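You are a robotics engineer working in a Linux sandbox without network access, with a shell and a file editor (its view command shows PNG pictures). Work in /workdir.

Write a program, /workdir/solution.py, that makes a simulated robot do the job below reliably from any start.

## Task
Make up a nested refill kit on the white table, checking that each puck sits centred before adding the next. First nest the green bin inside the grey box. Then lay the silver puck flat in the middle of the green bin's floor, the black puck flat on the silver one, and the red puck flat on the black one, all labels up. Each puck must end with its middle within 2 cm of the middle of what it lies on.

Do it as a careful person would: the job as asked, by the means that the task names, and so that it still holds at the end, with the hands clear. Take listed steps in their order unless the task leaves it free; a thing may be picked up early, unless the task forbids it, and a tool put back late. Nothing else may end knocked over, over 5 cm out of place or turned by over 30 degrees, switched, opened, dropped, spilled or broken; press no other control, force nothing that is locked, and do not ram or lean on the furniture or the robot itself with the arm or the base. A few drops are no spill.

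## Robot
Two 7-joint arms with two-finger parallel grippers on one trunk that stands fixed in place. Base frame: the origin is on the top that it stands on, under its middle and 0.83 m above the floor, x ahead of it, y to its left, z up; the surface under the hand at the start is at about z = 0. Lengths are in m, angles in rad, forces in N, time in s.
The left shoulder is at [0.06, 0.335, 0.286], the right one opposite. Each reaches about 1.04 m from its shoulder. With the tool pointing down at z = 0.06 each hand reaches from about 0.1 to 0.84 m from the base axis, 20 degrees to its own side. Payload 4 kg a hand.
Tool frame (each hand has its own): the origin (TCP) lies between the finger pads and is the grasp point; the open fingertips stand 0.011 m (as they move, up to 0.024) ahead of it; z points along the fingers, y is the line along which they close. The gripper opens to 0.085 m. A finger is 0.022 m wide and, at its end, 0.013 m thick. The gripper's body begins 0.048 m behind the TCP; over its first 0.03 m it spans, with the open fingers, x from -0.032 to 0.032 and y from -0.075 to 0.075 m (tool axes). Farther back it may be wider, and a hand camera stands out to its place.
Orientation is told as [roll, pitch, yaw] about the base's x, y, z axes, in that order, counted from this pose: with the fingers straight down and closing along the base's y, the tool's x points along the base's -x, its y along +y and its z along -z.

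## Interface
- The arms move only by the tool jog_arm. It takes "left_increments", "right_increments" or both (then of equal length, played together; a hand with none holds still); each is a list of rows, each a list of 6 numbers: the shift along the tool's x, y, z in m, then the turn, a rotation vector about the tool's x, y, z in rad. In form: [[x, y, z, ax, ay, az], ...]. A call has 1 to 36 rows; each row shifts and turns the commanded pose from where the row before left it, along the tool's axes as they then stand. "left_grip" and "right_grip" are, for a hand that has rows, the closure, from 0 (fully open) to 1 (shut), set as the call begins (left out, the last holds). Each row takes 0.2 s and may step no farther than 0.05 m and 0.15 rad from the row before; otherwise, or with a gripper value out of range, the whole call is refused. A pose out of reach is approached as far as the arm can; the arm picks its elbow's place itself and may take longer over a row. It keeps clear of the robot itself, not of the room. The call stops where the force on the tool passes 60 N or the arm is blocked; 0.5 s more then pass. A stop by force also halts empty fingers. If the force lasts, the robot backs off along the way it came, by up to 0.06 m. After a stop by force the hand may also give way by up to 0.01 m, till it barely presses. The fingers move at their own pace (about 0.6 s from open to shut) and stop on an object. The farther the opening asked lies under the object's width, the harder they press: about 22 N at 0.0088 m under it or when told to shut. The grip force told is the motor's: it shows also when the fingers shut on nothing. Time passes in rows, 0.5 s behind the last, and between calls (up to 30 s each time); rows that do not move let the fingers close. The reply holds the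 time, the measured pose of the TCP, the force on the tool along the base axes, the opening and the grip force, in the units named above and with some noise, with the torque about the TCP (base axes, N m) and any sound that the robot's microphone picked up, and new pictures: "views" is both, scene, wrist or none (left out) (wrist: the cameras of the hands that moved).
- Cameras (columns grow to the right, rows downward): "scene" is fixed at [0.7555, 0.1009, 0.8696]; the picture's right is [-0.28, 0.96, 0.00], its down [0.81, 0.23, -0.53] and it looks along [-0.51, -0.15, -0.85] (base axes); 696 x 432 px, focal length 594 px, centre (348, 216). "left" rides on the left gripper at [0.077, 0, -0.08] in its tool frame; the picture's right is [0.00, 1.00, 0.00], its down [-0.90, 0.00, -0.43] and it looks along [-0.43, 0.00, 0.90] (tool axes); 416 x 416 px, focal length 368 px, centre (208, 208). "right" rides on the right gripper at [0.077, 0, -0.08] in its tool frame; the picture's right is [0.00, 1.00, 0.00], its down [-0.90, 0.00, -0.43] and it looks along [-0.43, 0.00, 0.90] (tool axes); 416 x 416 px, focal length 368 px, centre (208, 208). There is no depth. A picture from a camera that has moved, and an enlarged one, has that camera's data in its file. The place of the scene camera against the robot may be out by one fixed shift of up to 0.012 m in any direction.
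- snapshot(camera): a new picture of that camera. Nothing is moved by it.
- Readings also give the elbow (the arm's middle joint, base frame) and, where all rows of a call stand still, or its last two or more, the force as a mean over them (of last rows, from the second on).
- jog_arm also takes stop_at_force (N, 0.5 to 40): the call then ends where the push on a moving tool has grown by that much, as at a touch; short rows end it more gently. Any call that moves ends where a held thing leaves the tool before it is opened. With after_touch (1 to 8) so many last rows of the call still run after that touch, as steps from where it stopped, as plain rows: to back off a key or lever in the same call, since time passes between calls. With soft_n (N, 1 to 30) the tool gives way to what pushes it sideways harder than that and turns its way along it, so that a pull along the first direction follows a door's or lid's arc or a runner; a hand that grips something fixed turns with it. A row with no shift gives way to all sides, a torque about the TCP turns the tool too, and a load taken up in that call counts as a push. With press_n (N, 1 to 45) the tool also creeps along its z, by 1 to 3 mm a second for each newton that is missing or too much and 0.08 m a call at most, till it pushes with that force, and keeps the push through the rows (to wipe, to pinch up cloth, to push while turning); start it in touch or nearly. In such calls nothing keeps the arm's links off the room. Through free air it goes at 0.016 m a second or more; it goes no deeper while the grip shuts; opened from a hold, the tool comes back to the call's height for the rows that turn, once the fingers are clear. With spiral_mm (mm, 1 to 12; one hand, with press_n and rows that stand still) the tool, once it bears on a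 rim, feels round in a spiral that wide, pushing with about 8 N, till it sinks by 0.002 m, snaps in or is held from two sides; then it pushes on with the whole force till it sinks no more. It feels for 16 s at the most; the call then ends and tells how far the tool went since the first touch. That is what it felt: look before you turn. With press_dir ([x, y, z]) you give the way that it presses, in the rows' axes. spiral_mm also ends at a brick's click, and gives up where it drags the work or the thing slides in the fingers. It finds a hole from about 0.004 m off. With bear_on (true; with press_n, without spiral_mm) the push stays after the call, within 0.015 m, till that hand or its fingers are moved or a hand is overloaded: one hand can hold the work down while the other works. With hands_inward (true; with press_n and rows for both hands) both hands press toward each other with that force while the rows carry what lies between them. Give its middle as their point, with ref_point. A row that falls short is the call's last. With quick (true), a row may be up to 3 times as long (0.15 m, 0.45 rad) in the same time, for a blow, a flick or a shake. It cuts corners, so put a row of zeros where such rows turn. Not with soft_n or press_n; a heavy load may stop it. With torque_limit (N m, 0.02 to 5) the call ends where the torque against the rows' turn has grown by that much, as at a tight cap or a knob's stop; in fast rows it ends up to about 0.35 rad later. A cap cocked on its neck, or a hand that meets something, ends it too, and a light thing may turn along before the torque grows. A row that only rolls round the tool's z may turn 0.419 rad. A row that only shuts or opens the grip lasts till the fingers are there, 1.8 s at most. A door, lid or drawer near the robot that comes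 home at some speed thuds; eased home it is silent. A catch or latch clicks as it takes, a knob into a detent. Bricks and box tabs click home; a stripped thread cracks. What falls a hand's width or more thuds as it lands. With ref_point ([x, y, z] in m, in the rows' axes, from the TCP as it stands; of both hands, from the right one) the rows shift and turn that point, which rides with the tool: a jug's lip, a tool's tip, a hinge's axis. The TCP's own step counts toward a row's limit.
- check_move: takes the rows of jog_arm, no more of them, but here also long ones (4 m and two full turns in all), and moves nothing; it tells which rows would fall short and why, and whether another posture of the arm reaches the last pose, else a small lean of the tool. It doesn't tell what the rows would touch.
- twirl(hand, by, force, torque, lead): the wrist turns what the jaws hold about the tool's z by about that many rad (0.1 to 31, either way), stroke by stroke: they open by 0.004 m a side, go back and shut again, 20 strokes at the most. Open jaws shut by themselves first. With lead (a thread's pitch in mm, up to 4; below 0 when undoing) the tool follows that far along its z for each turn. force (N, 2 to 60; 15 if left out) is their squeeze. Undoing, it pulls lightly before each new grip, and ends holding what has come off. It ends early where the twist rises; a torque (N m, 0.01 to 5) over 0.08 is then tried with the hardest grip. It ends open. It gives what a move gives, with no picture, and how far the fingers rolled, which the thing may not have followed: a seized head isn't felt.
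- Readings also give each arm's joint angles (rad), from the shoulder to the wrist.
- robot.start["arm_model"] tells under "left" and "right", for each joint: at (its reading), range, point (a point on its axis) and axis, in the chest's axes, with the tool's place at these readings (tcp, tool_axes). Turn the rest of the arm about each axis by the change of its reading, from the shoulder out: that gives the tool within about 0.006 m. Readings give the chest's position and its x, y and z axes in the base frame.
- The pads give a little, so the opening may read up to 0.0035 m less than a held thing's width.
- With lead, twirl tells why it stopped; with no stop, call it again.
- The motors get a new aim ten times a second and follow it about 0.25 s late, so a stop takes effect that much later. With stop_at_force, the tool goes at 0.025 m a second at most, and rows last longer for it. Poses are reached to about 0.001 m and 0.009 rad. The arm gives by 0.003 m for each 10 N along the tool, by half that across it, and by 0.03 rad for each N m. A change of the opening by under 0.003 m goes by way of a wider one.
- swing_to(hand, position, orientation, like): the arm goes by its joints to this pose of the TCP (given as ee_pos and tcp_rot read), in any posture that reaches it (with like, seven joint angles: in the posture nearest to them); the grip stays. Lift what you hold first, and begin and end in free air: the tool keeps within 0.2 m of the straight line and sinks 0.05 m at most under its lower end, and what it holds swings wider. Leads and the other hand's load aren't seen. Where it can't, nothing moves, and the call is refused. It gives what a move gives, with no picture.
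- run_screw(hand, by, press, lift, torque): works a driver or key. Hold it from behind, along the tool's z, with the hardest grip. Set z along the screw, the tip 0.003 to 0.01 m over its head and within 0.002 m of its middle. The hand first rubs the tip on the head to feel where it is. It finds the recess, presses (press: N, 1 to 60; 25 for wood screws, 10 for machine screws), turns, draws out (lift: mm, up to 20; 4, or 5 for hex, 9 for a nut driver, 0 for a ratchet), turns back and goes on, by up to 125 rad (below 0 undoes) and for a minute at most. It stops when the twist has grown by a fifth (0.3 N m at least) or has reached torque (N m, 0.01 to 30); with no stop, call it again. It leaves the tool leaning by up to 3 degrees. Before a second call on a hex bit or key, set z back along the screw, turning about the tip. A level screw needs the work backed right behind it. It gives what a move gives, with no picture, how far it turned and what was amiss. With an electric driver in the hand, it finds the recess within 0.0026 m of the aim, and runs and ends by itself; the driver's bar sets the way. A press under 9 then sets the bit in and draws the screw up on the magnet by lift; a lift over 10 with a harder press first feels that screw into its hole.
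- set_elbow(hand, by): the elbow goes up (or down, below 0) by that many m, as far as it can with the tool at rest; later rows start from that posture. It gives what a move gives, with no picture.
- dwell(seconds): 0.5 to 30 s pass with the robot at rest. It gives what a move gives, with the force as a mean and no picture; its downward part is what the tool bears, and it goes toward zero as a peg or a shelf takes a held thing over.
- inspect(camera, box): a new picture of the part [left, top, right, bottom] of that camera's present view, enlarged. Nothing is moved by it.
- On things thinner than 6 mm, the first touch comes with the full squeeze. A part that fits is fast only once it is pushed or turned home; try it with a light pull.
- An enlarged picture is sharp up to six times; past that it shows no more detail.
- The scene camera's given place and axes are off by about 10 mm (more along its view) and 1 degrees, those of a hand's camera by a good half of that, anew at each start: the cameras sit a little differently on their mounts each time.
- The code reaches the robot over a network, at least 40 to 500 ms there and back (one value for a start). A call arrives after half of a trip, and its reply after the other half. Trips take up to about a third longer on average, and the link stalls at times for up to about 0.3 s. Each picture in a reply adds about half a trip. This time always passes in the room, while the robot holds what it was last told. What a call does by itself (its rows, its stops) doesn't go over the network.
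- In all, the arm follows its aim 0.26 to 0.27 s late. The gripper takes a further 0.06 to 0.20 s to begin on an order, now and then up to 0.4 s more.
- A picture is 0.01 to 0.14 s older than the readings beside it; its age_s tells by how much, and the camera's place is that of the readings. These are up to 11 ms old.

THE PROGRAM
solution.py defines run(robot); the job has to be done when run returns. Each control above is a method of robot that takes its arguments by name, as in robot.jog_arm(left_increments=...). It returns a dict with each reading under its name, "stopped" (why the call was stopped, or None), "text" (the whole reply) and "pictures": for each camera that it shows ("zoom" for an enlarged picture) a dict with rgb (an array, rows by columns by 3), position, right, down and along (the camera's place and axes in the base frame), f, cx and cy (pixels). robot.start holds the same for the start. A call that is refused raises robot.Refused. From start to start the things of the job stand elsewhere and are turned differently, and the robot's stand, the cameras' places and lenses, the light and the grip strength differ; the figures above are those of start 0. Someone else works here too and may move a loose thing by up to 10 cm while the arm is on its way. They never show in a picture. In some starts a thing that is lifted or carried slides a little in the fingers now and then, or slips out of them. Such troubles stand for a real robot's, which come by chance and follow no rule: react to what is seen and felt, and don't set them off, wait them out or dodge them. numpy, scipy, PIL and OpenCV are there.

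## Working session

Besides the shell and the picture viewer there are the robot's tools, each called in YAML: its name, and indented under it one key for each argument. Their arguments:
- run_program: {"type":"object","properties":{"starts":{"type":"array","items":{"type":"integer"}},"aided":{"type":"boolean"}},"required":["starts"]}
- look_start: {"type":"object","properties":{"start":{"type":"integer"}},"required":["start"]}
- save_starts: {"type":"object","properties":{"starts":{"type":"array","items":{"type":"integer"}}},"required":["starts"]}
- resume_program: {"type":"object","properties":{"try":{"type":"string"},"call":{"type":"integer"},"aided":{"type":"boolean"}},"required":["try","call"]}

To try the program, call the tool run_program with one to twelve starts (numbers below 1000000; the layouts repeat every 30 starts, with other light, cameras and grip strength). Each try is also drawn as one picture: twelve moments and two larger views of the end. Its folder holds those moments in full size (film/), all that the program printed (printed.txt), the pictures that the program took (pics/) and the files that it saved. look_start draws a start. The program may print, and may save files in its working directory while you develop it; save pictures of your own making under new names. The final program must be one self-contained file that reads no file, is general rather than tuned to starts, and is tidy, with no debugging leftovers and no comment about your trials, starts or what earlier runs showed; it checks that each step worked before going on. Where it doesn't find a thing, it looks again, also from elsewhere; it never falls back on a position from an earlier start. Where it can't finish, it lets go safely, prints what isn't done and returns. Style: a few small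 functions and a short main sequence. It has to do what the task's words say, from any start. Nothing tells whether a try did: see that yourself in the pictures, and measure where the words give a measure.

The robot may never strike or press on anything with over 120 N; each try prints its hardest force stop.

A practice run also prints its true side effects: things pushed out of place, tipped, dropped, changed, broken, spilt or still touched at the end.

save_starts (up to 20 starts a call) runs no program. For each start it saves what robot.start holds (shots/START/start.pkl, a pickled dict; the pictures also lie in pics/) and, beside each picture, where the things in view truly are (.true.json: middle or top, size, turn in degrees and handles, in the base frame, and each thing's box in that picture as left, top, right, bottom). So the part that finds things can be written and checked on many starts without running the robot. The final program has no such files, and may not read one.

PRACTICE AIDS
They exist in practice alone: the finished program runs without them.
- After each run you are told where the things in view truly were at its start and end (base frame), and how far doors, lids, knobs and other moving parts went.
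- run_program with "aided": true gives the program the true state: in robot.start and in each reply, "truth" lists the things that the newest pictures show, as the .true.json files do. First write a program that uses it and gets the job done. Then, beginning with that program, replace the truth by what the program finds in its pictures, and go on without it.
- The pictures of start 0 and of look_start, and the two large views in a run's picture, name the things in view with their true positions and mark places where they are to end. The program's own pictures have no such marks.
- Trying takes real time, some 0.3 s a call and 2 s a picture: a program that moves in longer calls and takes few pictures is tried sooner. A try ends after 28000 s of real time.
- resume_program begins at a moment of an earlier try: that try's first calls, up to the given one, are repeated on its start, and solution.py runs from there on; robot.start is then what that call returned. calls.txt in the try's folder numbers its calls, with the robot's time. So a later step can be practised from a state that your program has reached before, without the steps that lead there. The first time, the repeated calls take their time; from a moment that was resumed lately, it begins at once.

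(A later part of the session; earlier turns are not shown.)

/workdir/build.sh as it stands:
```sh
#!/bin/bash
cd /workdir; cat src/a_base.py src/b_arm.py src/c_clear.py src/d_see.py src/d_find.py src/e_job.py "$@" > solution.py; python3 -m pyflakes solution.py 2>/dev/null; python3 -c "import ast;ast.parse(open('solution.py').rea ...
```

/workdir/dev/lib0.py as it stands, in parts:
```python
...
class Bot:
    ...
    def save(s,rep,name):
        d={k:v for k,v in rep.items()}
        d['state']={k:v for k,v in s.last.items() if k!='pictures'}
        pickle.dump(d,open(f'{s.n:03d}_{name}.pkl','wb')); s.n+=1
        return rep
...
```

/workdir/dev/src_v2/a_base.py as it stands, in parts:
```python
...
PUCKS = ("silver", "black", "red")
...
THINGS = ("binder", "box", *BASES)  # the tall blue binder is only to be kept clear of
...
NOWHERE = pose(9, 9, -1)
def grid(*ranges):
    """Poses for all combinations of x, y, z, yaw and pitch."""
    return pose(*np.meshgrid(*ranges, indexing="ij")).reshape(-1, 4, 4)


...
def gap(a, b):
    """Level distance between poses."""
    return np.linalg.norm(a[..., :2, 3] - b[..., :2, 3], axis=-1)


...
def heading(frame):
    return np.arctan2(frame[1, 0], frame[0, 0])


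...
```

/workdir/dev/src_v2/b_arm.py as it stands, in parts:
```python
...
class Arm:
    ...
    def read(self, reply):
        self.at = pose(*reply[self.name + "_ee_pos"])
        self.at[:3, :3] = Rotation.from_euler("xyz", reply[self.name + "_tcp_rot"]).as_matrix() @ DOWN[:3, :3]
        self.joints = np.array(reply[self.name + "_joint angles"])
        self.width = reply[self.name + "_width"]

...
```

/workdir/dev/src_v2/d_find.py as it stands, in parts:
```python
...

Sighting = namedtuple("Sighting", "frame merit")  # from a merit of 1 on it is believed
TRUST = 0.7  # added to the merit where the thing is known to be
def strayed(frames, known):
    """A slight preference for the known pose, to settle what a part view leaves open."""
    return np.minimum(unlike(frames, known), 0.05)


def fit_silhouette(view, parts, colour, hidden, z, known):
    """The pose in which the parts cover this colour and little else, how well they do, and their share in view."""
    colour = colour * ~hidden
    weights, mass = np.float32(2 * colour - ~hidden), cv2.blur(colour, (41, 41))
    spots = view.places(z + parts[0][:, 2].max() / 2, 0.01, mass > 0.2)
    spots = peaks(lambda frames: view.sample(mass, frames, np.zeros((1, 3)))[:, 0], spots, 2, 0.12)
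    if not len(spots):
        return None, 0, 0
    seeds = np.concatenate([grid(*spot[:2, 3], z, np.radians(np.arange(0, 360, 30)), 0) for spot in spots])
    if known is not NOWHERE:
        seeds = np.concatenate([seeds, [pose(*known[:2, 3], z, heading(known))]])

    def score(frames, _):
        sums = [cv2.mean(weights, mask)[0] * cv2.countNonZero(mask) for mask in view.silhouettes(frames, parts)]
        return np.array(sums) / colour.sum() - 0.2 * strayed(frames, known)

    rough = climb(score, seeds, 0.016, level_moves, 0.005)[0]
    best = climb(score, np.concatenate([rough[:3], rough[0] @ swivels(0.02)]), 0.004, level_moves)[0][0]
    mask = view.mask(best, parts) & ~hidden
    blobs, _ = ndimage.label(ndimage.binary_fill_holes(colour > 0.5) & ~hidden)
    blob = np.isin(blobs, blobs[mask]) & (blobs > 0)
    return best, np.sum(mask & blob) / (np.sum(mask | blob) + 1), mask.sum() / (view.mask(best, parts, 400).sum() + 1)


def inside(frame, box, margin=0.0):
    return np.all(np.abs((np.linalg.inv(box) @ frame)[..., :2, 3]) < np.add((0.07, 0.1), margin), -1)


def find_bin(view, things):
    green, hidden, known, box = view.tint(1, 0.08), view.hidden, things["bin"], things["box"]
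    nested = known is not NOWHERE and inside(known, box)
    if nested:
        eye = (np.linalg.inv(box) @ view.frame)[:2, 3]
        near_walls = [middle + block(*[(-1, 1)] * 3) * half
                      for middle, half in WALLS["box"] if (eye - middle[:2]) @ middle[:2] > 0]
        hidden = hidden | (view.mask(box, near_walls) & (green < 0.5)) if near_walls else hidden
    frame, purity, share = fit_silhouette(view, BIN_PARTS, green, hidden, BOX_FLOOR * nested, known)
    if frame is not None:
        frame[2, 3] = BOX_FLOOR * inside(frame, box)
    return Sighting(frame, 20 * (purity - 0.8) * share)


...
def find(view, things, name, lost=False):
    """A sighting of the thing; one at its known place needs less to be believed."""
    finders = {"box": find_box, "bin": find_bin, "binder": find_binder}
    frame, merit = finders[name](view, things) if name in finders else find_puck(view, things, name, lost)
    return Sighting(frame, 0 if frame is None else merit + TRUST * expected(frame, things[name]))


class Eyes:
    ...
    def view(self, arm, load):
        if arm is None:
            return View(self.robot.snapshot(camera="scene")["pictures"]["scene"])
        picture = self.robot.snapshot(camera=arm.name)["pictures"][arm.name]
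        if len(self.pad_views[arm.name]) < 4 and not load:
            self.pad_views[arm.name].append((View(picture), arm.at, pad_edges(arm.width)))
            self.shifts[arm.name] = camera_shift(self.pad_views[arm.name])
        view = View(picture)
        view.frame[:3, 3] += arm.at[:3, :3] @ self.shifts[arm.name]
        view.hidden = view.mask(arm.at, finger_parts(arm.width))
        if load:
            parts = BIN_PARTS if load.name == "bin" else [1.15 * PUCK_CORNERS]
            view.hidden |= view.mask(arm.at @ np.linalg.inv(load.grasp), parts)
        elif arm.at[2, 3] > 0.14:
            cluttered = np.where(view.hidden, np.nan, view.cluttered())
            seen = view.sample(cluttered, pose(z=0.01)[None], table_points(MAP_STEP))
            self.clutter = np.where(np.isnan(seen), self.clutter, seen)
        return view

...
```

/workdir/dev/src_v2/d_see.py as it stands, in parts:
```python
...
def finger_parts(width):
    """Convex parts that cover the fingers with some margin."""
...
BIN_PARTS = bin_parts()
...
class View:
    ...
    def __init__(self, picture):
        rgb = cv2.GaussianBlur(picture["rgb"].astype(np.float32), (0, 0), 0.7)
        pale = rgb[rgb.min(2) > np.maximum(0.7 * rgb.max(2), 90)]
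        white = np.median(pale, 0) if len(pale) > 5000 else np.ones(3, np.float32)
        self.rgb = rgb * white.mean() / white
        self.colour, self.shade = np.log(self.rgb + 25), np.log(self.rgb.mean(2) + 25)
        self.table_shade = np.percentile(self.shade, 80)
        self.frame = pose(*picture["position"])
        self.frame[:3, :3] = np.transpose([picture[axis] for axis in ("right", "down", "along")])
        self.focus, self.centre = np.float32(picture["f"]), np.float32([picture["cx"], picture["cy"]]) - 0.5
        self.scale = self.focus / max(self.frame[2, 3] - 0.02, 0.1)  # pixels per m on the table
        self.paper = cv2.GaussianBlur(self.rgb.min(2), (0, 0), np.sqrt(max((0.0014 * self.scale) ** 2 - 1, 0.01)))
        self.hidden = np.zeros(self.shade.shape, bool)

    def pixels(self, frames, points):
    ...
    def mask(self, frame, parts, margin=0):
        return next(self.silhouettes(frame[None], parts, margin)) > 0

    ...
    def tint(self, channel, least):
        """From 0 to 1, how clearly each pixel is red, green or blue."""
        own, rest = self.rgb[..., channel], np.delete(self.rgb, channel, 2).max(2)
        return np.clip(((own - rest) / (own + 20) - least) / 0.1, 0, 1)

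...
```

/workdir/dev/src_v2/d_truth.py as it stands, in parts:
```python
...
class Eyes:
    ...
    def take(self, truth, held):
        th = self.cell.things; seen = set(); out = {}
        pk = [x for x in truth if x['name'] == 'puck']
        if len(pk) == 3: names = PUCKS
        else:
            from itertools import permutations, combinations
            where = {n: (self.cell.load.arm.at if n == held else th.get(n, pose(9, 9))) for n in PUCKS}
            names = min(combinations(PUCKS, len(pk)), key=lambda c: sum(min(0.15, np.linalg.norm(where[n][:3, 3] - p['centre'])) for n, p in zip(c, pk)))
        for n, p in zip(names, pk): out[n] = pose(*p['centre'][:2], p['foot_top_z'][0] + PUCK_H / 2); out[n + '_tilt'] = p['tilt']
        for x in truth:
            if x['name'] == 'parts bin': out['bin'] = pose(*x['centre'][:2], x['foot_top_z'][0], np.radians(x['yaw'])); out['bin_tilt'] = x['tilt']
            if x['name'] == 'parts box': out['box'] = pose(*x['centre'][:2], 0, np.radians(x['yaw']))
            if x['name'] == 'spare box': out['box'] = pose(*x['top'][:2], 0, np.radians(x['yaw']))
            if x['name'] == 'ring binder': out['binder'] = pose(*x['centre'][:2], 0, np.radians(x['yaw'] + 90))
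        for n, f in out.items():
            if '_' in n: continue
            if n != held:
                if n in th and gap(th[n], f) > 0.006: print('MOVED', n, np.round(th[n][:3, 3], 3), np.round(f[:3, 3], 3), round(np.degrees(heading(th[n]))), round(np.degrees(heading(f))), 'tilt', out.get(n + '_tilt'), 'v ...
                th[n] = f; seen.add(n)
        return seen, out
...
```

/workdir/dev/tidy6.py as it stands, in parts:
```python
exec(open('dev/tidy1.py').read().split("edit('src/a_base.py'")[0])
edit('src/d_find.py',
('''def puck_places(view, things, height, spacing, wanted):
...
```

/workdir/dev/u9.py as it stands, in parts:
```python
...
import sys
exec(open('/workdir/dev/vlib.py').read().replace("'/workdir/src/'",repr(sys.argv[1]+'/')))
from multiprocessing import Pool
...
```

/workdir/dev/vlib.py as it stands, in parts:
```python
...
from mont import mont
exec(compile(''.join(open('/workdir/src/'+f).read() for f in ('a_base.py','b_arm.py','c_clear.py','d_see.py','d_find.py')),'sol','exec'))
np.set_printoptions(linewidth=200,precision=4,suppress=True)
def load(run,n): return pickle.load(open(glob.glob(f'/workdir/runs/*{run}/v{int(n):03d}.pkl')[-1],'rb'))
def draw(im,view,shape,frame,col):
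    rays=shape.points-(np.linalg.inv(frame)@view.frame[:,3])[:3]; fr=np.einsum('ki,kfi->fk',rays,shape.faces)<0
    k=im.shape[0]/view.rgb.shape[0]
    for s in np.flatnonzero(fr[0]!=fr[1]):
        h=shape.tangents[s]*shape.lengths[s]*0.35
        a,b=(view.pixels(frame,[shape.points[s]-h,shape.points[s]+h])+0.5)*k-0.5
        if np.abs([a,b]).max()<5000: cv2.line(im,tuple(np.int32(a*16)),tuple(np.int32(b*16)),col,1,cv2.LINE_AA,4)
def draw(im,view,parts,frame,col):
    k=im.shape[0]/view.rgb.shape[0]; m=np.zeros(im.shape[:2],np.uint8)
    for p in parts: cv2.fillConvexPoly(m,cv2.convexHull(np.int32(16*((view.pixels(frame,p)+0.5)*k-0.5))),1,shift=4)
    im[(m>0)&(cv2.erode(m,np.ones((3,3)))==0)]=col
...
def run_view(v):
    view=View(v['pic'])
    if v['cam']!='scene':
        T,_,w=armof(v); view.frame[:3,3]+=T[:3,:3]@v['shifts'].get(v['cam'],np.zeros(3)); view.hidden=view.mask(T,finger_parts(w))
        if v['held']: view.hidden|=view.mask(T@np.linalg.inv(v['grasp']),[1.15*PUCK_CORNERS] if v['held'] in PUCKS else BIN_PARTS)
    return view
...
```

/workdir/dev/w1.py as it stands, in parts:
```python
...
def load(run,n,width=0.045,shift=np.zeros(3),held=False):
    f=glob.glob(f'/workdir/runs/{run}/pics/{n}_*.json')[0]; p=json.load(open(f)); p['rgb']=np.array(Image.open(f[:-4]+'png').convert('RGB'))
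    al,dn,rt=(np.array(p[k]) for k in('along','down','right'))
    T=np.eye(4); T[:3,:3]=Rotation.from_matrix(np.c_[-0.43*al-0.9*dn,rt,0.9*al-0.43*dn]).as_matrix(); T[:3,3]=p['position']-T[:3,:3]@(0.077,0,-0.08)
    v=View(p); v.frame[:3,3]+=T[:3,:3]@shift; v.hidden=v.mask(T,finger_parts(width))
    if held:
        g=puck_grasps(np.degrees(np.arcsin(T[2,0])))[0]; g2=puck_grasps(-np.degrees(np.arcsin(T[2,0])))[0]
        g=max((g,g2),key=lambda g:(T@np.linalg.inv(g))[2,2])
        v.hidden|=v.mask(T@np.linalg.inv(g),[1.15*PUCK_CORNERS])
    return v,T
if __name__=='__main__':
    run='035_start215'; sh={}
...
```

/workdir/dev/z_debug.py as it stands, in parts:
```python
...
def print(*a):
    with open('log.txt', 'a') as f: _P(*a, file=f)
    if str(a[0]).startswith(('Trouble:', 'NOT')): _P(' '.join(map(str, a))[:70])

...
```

```bash
cd /workdir; export OMP_NUM_THREADS=1 OPENBLAS_NUM_THREADS=1; cat dev/vlib.py; cat > dev/w2.py <<'E'
"""Bin fits in views with a puck in hand: error and flips. Usage: w2.py SRC_DIR OUT"""
import sys
exec(open('/workdir/dev/vlib.py').read().replace("'/workdir/src/'",repr(sys.argv[1]+'/')))
from multiprocessing import Pool
def job(f):
    v=pickle.load(open(f,'rb'))
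    if v['held'] not in PUCKS or 'shifts' not in v or v['out'].get('bin_tilt',0)>3: return None
    view=run_view(v); view.blocked=True; th={q:v['known'].get(q,NOWHERE) for q in THINGS}; t=v['out']['bin']
    if th['bin'] is NOWHERE or th['bin'][0,3]>5: return None
    fr,m=find(view,th,'bin')
    if fr is None: return f,0,9,0,0,0
    ang=lambda a:abs((np.degrees(heading(a)-heading(t))+180)%360-180)
    return f,float(m),float(gap(fr,t)),ang(fr),float(gap(th['bin'],t)),ang(th['bin'])
if __name__=='__main__':
    with Pool(2) as p: R=[r for r in p.map(job,pickle.load(open('/workdir/dev/w2.pkl','rb')),8) if r]
    pickle.dump(R,open(sys.argv[2],'wb')); A=np.array([r[1:] for r in R]); ok=A[:,0]>1
    print(len(A),'believed',ok.sum(),'flipped',(ok&(A[:,2]>45)).sum(),'>10mm',(ok&(A[:,1]>0.01)).sum(),'known flipped',(A[:,4]>45).sum(),'err pct',np.percentile(A[ok,1],[50,90,99])*1000)
    for r in R:
        if r[1]<=1 or r[2]>0.009 or r[3]>45: print(r[0],np.round(r[1:],3))
E
time python3 dev/w2.py /workdir/dev/src_v2 dev/w2_old.pkl
```

```text
import sys,pickle,glob,time,json,os
sys.path.insert(0,'/workdir/dev')
from mont import mont
exec(compile(''.join(open('/workdir/src/'+f).read() for f in ('a_base.py','b_arm.py','c_clear.py','d_see.py','d_find.py')),'sol','exec'))
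np.set_printoptions(linewidth=200,precision=4,suppress=True)
def load(run,n): return pickle.load(open(glob.glob(f'/workdir/runs/*{run}/v{int(n):03d}.pkl')[-1],'rb'))
def draw(im,view,shape,frame,col):
    rays=shape.points-(np.linalg.inv(frame)@view.frame[:,3])[:3]; fr=np.einsum('ki,kfi->fk',rays,shape.faces)<0
    k=im.shape[0]/view.rgb.shape[0]
    for s in np.flatnonzero(fr[0]!=fr[1]):
        h=shape.tangents[s]*shape.lengths[s]*0.35
        a,b=(view.pixels(frame,[shape.points[s]-h,shape.points[s]+h])+0.5)*k-0.5
        if np.abs([a,b]).max()<5000: cv2.line(im,tuple(np.int32(a*16)),tuple(np.int32(b*16)),col,1,cv2.LINE_AA,4)
def draw(im,view,parts,frame,col):
    k=im.shape[0]/view.rgb.shape[0]; m=np.zeros(im.shape[:2],np.uint8)
    for p in parts: cv2.fillConvexPoly(m,cv2.convexHull(np.int32(16*((view.pixels(frame,p)+0.5)*k-0.5))),1,shift=4)
    im[(m>0)&(cv2.erode(m,np.ones((3,3)))==0)]=col
CAL=pickle.load(open('/workdir/dev/cal.pkl','rb'))
def true_view(run,v):
    view=View(v['pic']); k=[k for k in CAL if k[0].endswith(run) and k[1]==v['cam']]
    if k:
        x=CAL[k[0]]; D=pose(*x[:3]); D[:3,:3]=Rotation.from_rotvec(x[3:]).as_matrix(); view.frame=view.frame@D
    return view
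def armof(v): return v['arms'][v['cam']=='right']
PADS=pickle.load(open('/workdir/dev/pads.pkl','rb')) if os.path.exists('/workdir/dev/pads.pkl') else {}
def pad_view(run,v):
    view=View(v['pic'])
    if v['cam']!='scene':
        T,_,w=armof(v); s=[x for k,x in PADS.items() if k[0].endswith(run) and k[1]==v['cam']][0]
        if s is not None: view.frame[:3,3]+=T[:3,:3]@s
        view.hidden=view.mask(T,finger_parts(w))
        if v['held']:
            view.hidden|=view.mask(T@np.linalg.inv(v['grasp']),[1.15*PUCK_CORNERS] if v['held'] in PUCKS else BIN_PARTS)
    return view
RUNS=[d.split('/')[-1] for d in sorted(glob.glob('/workdir/runs/00[89]_*'))]
def views(run): return [(int(f[-7:-4]),pickle.load(open(f,'rb'))) for f in sorted(glob.glob(f'/workdir/runs/{run}/v*.pkl'))]
def run_view(v):
    view=View(v['pic'])
    if v['cam']!='scene':
        T,_,w=armof(v); view.frame[:3,3]+=T[:3,:3]@v['shifts'].get(v['cam'],np.zeros(3)); view.hidden=view.mask(T,finger_parts(w))
        if v['held']: view.hidden|=view.mask(T@np.linalg.inv(v['grasp']),[1.15*PUCK_CORNERS] if v['held'] in PUCKS else BIN_PARTS)
    return view
NEW=[d.split('/')[-1] for d in sorted(glob.glob('/workdir/runs/01*_*'))]
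def any_view(run,n):
    v=load(run,n)
    if 'shifts' not in v: return v,pad_view(run,v)
    if n<12 and os.path.exists(f'/workdir/runs/{run}/v{n+1:03d}.pkl'): v['shifts']=load(run,n+1)['shifts']
    return v,run_view(v)
578 believed 578 flipped 3 >10mm 3 known flipped 1 err pct [1.6638 3.3072 6.4524]
runs/017_start128/v051.pkl [1.972 0.009 2.3   0.005 0.615]
runs/017_start128/v052.pkl [1.664 0.01  1.497 0.009 2.3  ]
runs/020_start171/v029.pkl [ 3.459  0.014 88.952  0.002  1.048]
runs/020_start171/v043.pkl [ 3.413  0.01  90.807  0.004  1.209]
runs/020_start171/v044.pkl [ 3.379  0.01  90.406  0.01  90.807]
real	7m45.818s
user	15m7.918s
sys	0m5.674s
```

```bash
cd /workdir; export OMP_NUM_THREADS=1 OPENBLAS_NUM_THREADS=1; python3 - <<'E'
import re
p='src/d_find.py'; s=open(p).read()
old="""    seeds = np.concatenate([grid(*spot[:2, 3], z, np.radians(np.arange(0, 360, 30)), 0) for spot in spots])
"""
new="""    turns = np.radians(np.arange(0, 360, 30))
    if view.blocked and known is not NOWHERE:  # past a load, front and back are easily mistaken
        turns = heading(known) + np.radians((-20, 0, 20))
    seeds = np.concatenate([grid(*spot[:2, 3], z, turns, 0) for spot in spots])
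"""
assert old in s; s=s.replace(old,new)
old="""        view.hidden = view.mask(arm.at, finger_parts(arm.width))
"""
new="""        view.hidden, view.blocked = view.mask(arm.at, finger_parts(arm.width)), bool(load)
"""
assert old in s; s=s.replace(old,new); open(p,'w').write(s)
p='src/d_see.py'; s=open(p).read()
old="        self.hidden = np.zeros(self.shade.shape, bool)\n"
new="        self.hidden, self.blocked = np.zeros(self.shade.shape, bool), False  # by the fingers and their load\n"
assert old in s; s=s.replace(old,new); open(p,'w').write(s)
p='dev/w1.py'; s=open(p).read(); s=s.replace("    if held:\n","    v.blocked=held\n    if held:\n"); open(p,'w').write(s)
E
python3 dev/w1.py | sed -n '12,23p'; time python3 dev/w2.py /workdir/src dev/w2_new.pkl
```

```text
103 left z0.124 {'bin': (array([ 0.2211, -0.0156,  0.004 ]), 5, 3.48)}
       {'bin': array([ 0.2174, -0.0162,  0.004 ]), 'silver': array([ 0.212 , -0.0161,  0.0165]), 'black': array([ 9.,  9., -1.])} ['black', 'red']
108 left z0.149 {'black': (array([ 0.2149, -0.018 ,  0.0355]), 5, 2.79)}
       {'bin': array([ 0.2174, -0.0162,  0.004 ]), 'silver': array([ 0.212 , -0.0161,  0.0165]), 'black': array([ 0.2149, -0.018 ,  0.0355])} ['red']
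119 left z0.147 {'bin': (array([ 0.2221, -0.0145,  0.004 ]), 5, 2.48), 'black': (array([ 0.2158, -0.0169,  0.0355]), 5, 2.28)}
       {'bin': array([ 0.2174, -0.0162,  0.004 ]), 'silver': array([ 0.212 , -0.0161,  0.0165]), 'black': array([ 0.2149, -0.018 ,  0.0355])} ['red']
122 left z0.140 {'bin': (array([ 0.2218, -0.0147,  0.004 ]), 5, 2.49)}
       {'bin': array([ 0.2174, -0.0162,  0.004 ]), 'silver': array([ 0.212 , -0.0161,  0.0165]), 'black': array([ 0.2149, -0.018 ,  0.0355])} ['red']
124 left z0.147 {'bin': (array([ 0.2218, -0.0147,  0.004 ]), 5, 2.44), 'black': (array([ 0.2155, -0.0169,  0.0355]), 5, 2.36)}
       {'bin': array([ 0.2174, -0.0162,  0.004 ]), 'silver': array([ 0.212 , -0.0161,  0.0165]), 'black': array([ 0.2149, -0.018 ,  0.0355])} ['red']
136 left z0.249 {'black': (array([ 0.217 , -0.0161,  0.0355]), 5, 2.82)}
       {'bin': array([ 0.2174, -0.0162,  0.004 ]), 'silver': array([ 0.212 , -0.0161,  0.0165]), 'black': array([ 0.217 , -0.0161,  0.0355])} ['red']
578 believed 578 flipped 1 >10mm 1 known flipped 1 err pct [1.6587 3.2952 6.2311]
runs/017_start128/v052.pkl [1.664 0.01  1.497 0.009 2.3  ]
runs/020_start171/v044.pkl [ 3.377  0.01  90.406  0.01  90.807]
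real	4m7.904s
user	8m0.043s
sys	0m4.354s
```

```bash
cd /workdir; export OMP_NUM_THREADS=1 OPENBLAS_NUM_THREADS=1; sed -e "s/if v\['held'\] not in PUCKS or/if v['held'] or v['cam']=='scene' or not 0.17<armof(v)[0][2,3]<0.32 or/" -e "s/view.blocked=True; //" -e "s/,ang(th\['bin'\])$/,ang(th['bin']),armof(v)[0][2,3]/" -e "s/return f,0,9,0,0,0/return f,0,9,0,0,0,0/" dev/w2.py > dev/w3.py; time python3 dev/w3.py /workdir/src dev/w3.pkl
```

```text
508 believed 507 flipped 2 >10mm 1 known flipped 8 err pct [2.0522 3.8421 5.6083]
runs/025_start170/v003.pkl [ 3.308  0.011 90.086  0.002  0.086  0.251]
runs/025_start170/v004.pkl [ 3.027  0.009 90.086  0.011 90.086  0.252]
runs/026_start170/v001.pkl [0.977 0.004 1.454 0.003 1.754 0.251]
real	7m28.341s
user	14m29.855s
sys	0m4.019s
```

```bash
cd /workdir; export OMP_NUM_THREADS=1 OPENBLAS_NUM_THREADS=1; python3 - <<'E'
exec(open('/workdir/dev/vlib.py').read())
from PIL import Image
R=pickle.load(open('dev/w3.pkl','rb'))
for r in R:
    if r[5]>45: print(r[0],np.round(r[1:],3))
ims=[]
for f in ('runs/025_start170/v003.pkl','runs/020_start171/v029.pkl','runs/020_start171/v043.pkl'):
    v=pickle.load(open(f,'rb')); view=run_view(v); view.blocked=False; th={q:v['known'].get(q,NOWHERE) for q in THINGS}
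    fr,m=find(view,th,'bin'); im=cv2.resize(v['pic']['rgb'],(520,520)).copy(); draw(im,view,BIN_PARTS,fr,(255,0,0)); draw(im,view,BIN_PARTS,v['out']['bin'],(255,255,0)); ims.append(im)
    green=view.tint(1,0.08)
    print(f,m,np.degrees(heading(fr)),np.degrees(heading(v['out']['bin'])))
Image.fromarray(np.hstack(ims)).save('dev/m.png')
E
```

```text
runs/020_start171/v031.pkl [ 3.509  0.001  1.289  0.014 88.952  0.25 ]
runs/020_start171/v032.pkl [ 3.89   0.004  1.209  0.014 88.952  0.25 ]
runs/020_start171/v046.pkl [ 3.348  0.002  1.93   0.01  90.807  0.251]
runs/020_start171/v047.pkl [ 3.292  0.002  0.326  0.028 90.807  0.248]
runs/025_start170/v004.pkl [ 3.027  0.009 90.086  0.011 90.086  0.252]
runs/025_start170/v005.pkl [ 3.74   0.002  0.086  0.011 90.086  0.203]
runs/025_start170/v007.pkl [ 3.195  0.004  0.315  0.011 90.086  0.25 ]
runs/025_start170/v008.pkl [ 2.722  0.003  0.797  0.012 90.086  0.251]
runs/025_start170/v003.pkl 3.3076892190304825 -92.08563652732609 -2.0
runs/020_start171/v029.pkl 3.4585598814854555 86.95200483600385 -2.0
runs/020_start171/v043.pkl 3.4128020756878445 -92.80749319614105 -2.0
```

View /workdir/dev/m.png

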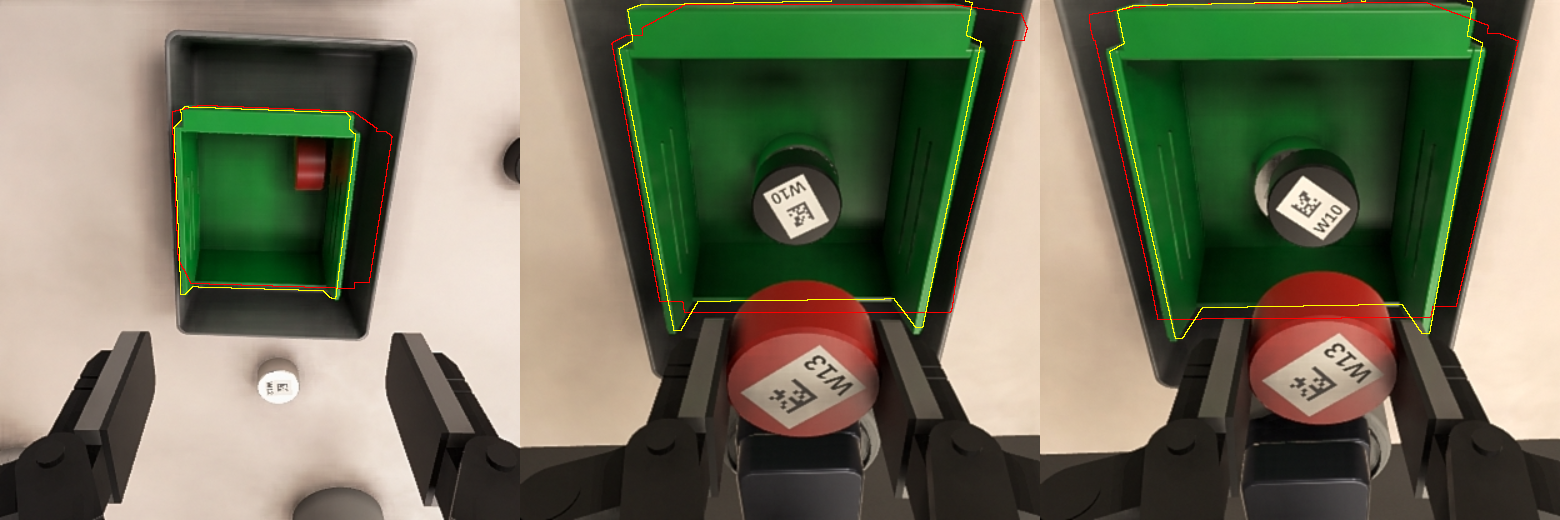

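```bash
cd /workdir; export OMP_NUM_THREADS=1 OPENBLAS_NUM_THREADS=1; python3 - <<'E'
exec(open('/workdir/dev/vlib.py').read())
from PIL import Image
ims=[]
_f=fit_silhouette
def fit_silhouette(view,parts,colour,hidden,z,known):
    global H; H=(colour,hidden); return _f(view,parts,colour,hidden,z,known)
for f in ('runs/025_start170/v003.pkl','runs/020_start171/v029.pkl','runs/020_start171/v043.pkl'):
    v=pickle.load(open(f,'rb')); view=run_view(v); view.blocked=False; th={q:v['known'].get(q,NOWHERE) for q in THINGS}
    fr,m=find(view,th,'bin'); c,h=H
    im=np.uint8(np.dstack([h*200,c*255,0*c])); im=cv2.resize(im,(520,520)).copy(); draw(im,view,BIN_PARTS,fr,(255,255,255)); draw(im,view,BIN_PARTS,v['out']['bin'],(0,0,255)); ims.append(im)
    print(f,'box known',th['box'][:2,3],np.degrees(heading(th['box'])),'true',v['out'].get('box',NOWHERE)[:2,3],np.degrees(heading(v['out'].get('box',NOWHERE))),'eye',(np.linalg.inv(th['box'])@view.frame)[:3,3])
Image.fromarray(np.hstack(ims)).save('dev/m.png')
E
```

```text
runs/025_start170/v003.pkl box known [0.3851 0.0823] -92.56681584566114 true [0.383 0.075] -92.0 eye [-0.01    0.0947  0.3396]
runs/020_start171/v029.pkl box known [ 0.172  -0.0027] 87.27279104822718 true [ 0.174 -0.002] -92.0 eye [ 0.0065 -0.0779  0.2172]
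runs/020_start171/v043.pkl box known [ 0.172  -0.0027] 87.51346839870709 true [ 0.174 -0.002] -92.0 eye [ 0.0003 -0.0772  0.2128]
```

View /workdir/dev/m.png

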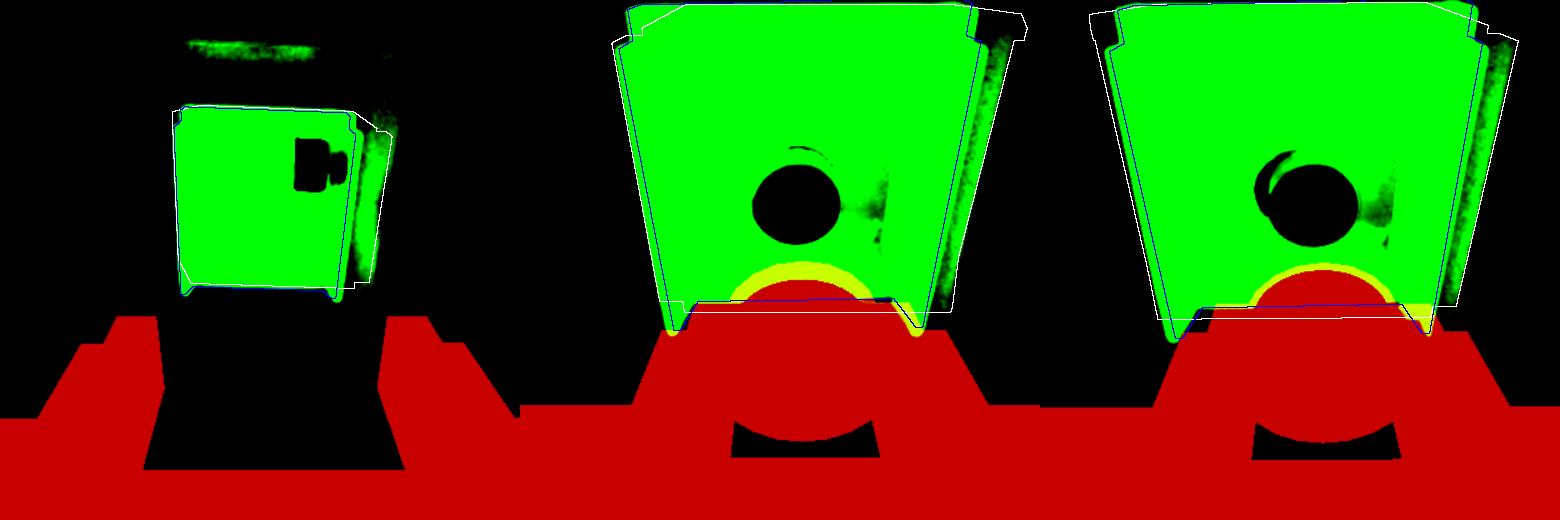

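```bash
cd /workdir; export OMP_NUM_THREADS=1 OPENBLAS_NUM_THREADS=1; cat > dev/w4.py <<'E'
exec(open('/workdir/dev/vlib.py').read())
from PIL import Image
rng=np.random.default_rng(0)
F=pickle.load(open('dev/w2.pkl','rb'))
allf=sorted(glob.glob('runs/0[12]*/v*.pkl'))
F=[F[i] for i in rng.permutation(len(F))[:500]]+[allf[i] for i in rng.permutation(len(allf))[:700]]
V=[(20,0.13),(20,0.18),(20,0.22),(60,0.10),(60,0.12),(60,0.14),(100,0.08),(100,0.10),(200,0.05),(200,0.065)]
rows=[]
for f in F:
    v=pickle.load(open(f,'rb'))
    if 'shifts' not in v or 'bin' not in v.get('out',{}) or v['out']['bin_tilt']>3 or v['held']=='bin' or v['cam']=='scene': continue
    view=run_view(v); m=view.mask(v['out']['bin'],BIN_PARTS)
    if m.sum()<1500: continue
    k=np.ones((int(0.008*view.scale)|1,)*2,np.uint8)
    ins=(cv2.erode(np.uint8(m),k)>0)&~view.hidden; out=(cv2.dilate(np.uint8(m),k)==0)&(cv2.dilate(np.uint8(m),np.ones((int(0.08*view.scale),)*2))>0)&~view.hidden
    g=view.rgb[...,1]; d=g-view.rgb[...,[0,2]].max(2); base=d/(g+20)>0.13
    if (ins&base).sum()<500: continue
    rows.append([[ (ins&base&(d/(g+c)<=t)).sum()/(ins&base).sum(), (out&(d/(g+c)>t)).sum()/(ins&base).sum()] for c,t in V])
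A=np.array(rows); print(len(A))
for i,q in enumerate(V): print(q,'lost',np.percentile(A[:,i,0],[50,90,99,100]),'glow',np.percentile(A[:,i,1],[50,90,99,100]))
E
time python3 dev/w4.py
```

```text
878
(20, 0.13) lost [0. 0. 0. 0.] glow [0.     0.0224 0.1155 0.1716]
(20, 0.18) lost [0.0058 0.0458 0.1139 0.3183] glow [0.     0.0035 0.0678 0.1262]
(20, 0.22) lost [0.0141 0.0931 0.2111 0.4863] glow [0.     0.0003 0.0387 0.0986]
(60, 0.1) lost [0.0043 0.022  0.0623 0.144 ] glow [0.     0.0029 0.051  0.124 ]
(60, 0.12) lost [0.0117 0.049  0.124  0.2282] glow [0.     0.0004 0.0342 0.0958]
(60, 0.14) lost [0.0214 0.0911 0.1841 0.3834] glow [0.     0.0001 0.019  0.0714]
(100, 0.08) lost [0.0087 0.038  0.0985 0.2044] glow [0.     0.0006 0.0385 0.0979]
(100, 0.1) lost [0.0233 0.0884 0.1877 0.3869] glow [0.     0.0001 0.0216 0.061 ]
(200, 0.05) lost [0.0128 0.0555 0.1268 0.2657] glow [0.     0.0003 0.0324 0.0758]
(200, 0.065) lost [0.0368 0.1358 0.2825 0.451 ] glow [0.     0.     0.0153 0.0601]
real	1m27.284s
user	1m24.329s
sys	0m2.291s
```

```bash
cd /workdir; export OMP_NUM_THREADS=1 OPENBLAS_NUM_THREADS=1; cp dev/src_v2/d_find.py src/d_find.py; python3 - <<'E'
p='src/d_find.py'; s=open(p).read()
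def rep(old,new):
    global s
    assert s.count(old)==1,old; s=s.replace(old,new)
rep("def fit_silhouette(view, parts, colour, hidden, z, known):","def fit_silhouette(view, parts, colour, hidden, z, known, unlikely=lambda frames: 0):")
rep("- 0.2 * strayed(frames, known)\n\n    rough","- 0.2 * strayed(frames, known) - 0.1 * unlikely(frames)\n\n    rough")
rep("""def find_bin(view, things):
    green,""","""def find_bin(view, things):
    def unlikely(frames):
        \"\"\"It fits the box lengthwise only; and past a load, its front and back are easily mistaken.\"\"\"
        crosswise = inside(frames, box) & (np.abs(frames[:, :2, 0] @ box[:2, 0]) > 0.7)
        return crosswise | (view.blocked & (frames[:, :2, 0] @ known[:2, 0] < -0.5))

    green,""")
rep("BOX_FLOOR * nested, known)","BOX_FLOOR * nested, known, unlikely)")
rep("        view.hidden = view.mask(arm.at, finger_parts(arm.width))\n","        view.hidden, view.blocked = view.mask(arm.at, finger_parts(arm.width)), bool(load)\n")
open(p,'w').write(s)
E
diff dev/src_v2/d_find.py src/d_find.py; diff dev/src_v2/d_see.py src/d_see.py; python3 dev/w1.py | sed -n '20,21p'; (python3 dev/w2.py /workdir/src dev/w2_new.pkl; python3 dev/w3.py /workdir/src dev/w3_new.pkl) > dev/w23.txt 2>&1; cat dev/w23.txt
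```

```text
14c14
< def fit_silhouette(view, parts, colour, hidden, z, known):
---
> def fit_silhouette(view, parts, colour, hidden, z, known, unlikely=lambda frames: 0):
28c28
<         return np.array(sums) / colour.sum() - 0.2 * strayed(frames, known)
---
>         return np.array(sums) / colour.sum() - 0.2 * strayed(frames, known) - 0.1 * unlikely(frames)
42a43,47
>     def unlikely(frames):
>         """It fits the box lengthwise only; and past a load, its front and back are easily mistaken."""
>         crosswise = inside(frames, box) & (np.abs(frames[:, :2, 0] @ box[:2, 0]) > 0.7)
>         return crosswise | (view.blocked & (frames[:, :2, 0] @ known[:2, 0] < -0.5))
> 
50c55
<     frame, purity, share = fit_silhouette(view, BIN_PARTS, green, hidden, BOX_FLOOR * nested, known)
---
>     frame, purity, share = fit_silhouette(view, BIN_PARTS, green, hidden, BOX_FLOOR * nested, known, unlikely)
264c269
<         view.hidden = view.mask(arm.at, finger_parts(arm.width))
---
>         view.hidden, view.blocked = view.mask(arm.at, finger_parts(arm.width)), bool(load)
91c91
<         self.hidden = np.zeros(self.shade.shape, bool)
---
>         self.hidden, self.blocked = np.zeros(self.shade.shape, bool), False  # by the fingers and their load
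124 left z0.147 {'bin': (array([ 0.2218, -0.0147,  0.004 ]), 5, 2.44), 'black': (array([ 0.2155, -0.0171,  0.0355]), 5, 2.37)}
       {'bin': array([ 0.2174, -0.0166,  0.004 ]), 'silver': array([ 0.212 , -0.0162,  0.0165]), 'black': array([ 0.215 , -0.018 ,  0.0355])} ['red']
Still running in the background as job /tmp/bash_jobs.1000/a27907c1d429 (pid 5649).
```

```bash
cd /workdir; cat dev/w23.txt; ./build.sh; awk 'length>120' solution.py | wc -l
```

```text
578 believed 578 flipped 1 >10mm 0 known flipped 1 err pct [1.6744 3.2605 6.3024]
runs/017_start128/v051.pkl [1.972 0.009 2.701 0.005 0.615]
runs/017_start128/v052.pkl [1.664 0.01  1.497 0.009 2.3  ]
runs/020_start171/v044.pkl [  2.522   0.004 177.669   0.01   90.807]
508 believed 507 flipped 0 >10mm 0 known flipped 8 err pct [2.021  3.7948 5.1441]
runs/026_start170/v001.pkl [0.977 0.004 1.454 0.003 1.754 0.251]
 1420  8352 67095 solution.py
0
```

```bash
cd /workdir; cp solution.py dev/final_v3.py; mkdir -p dev/src_v3; cp src/*.py dev/src_v3/
```

```text
(no output)
```

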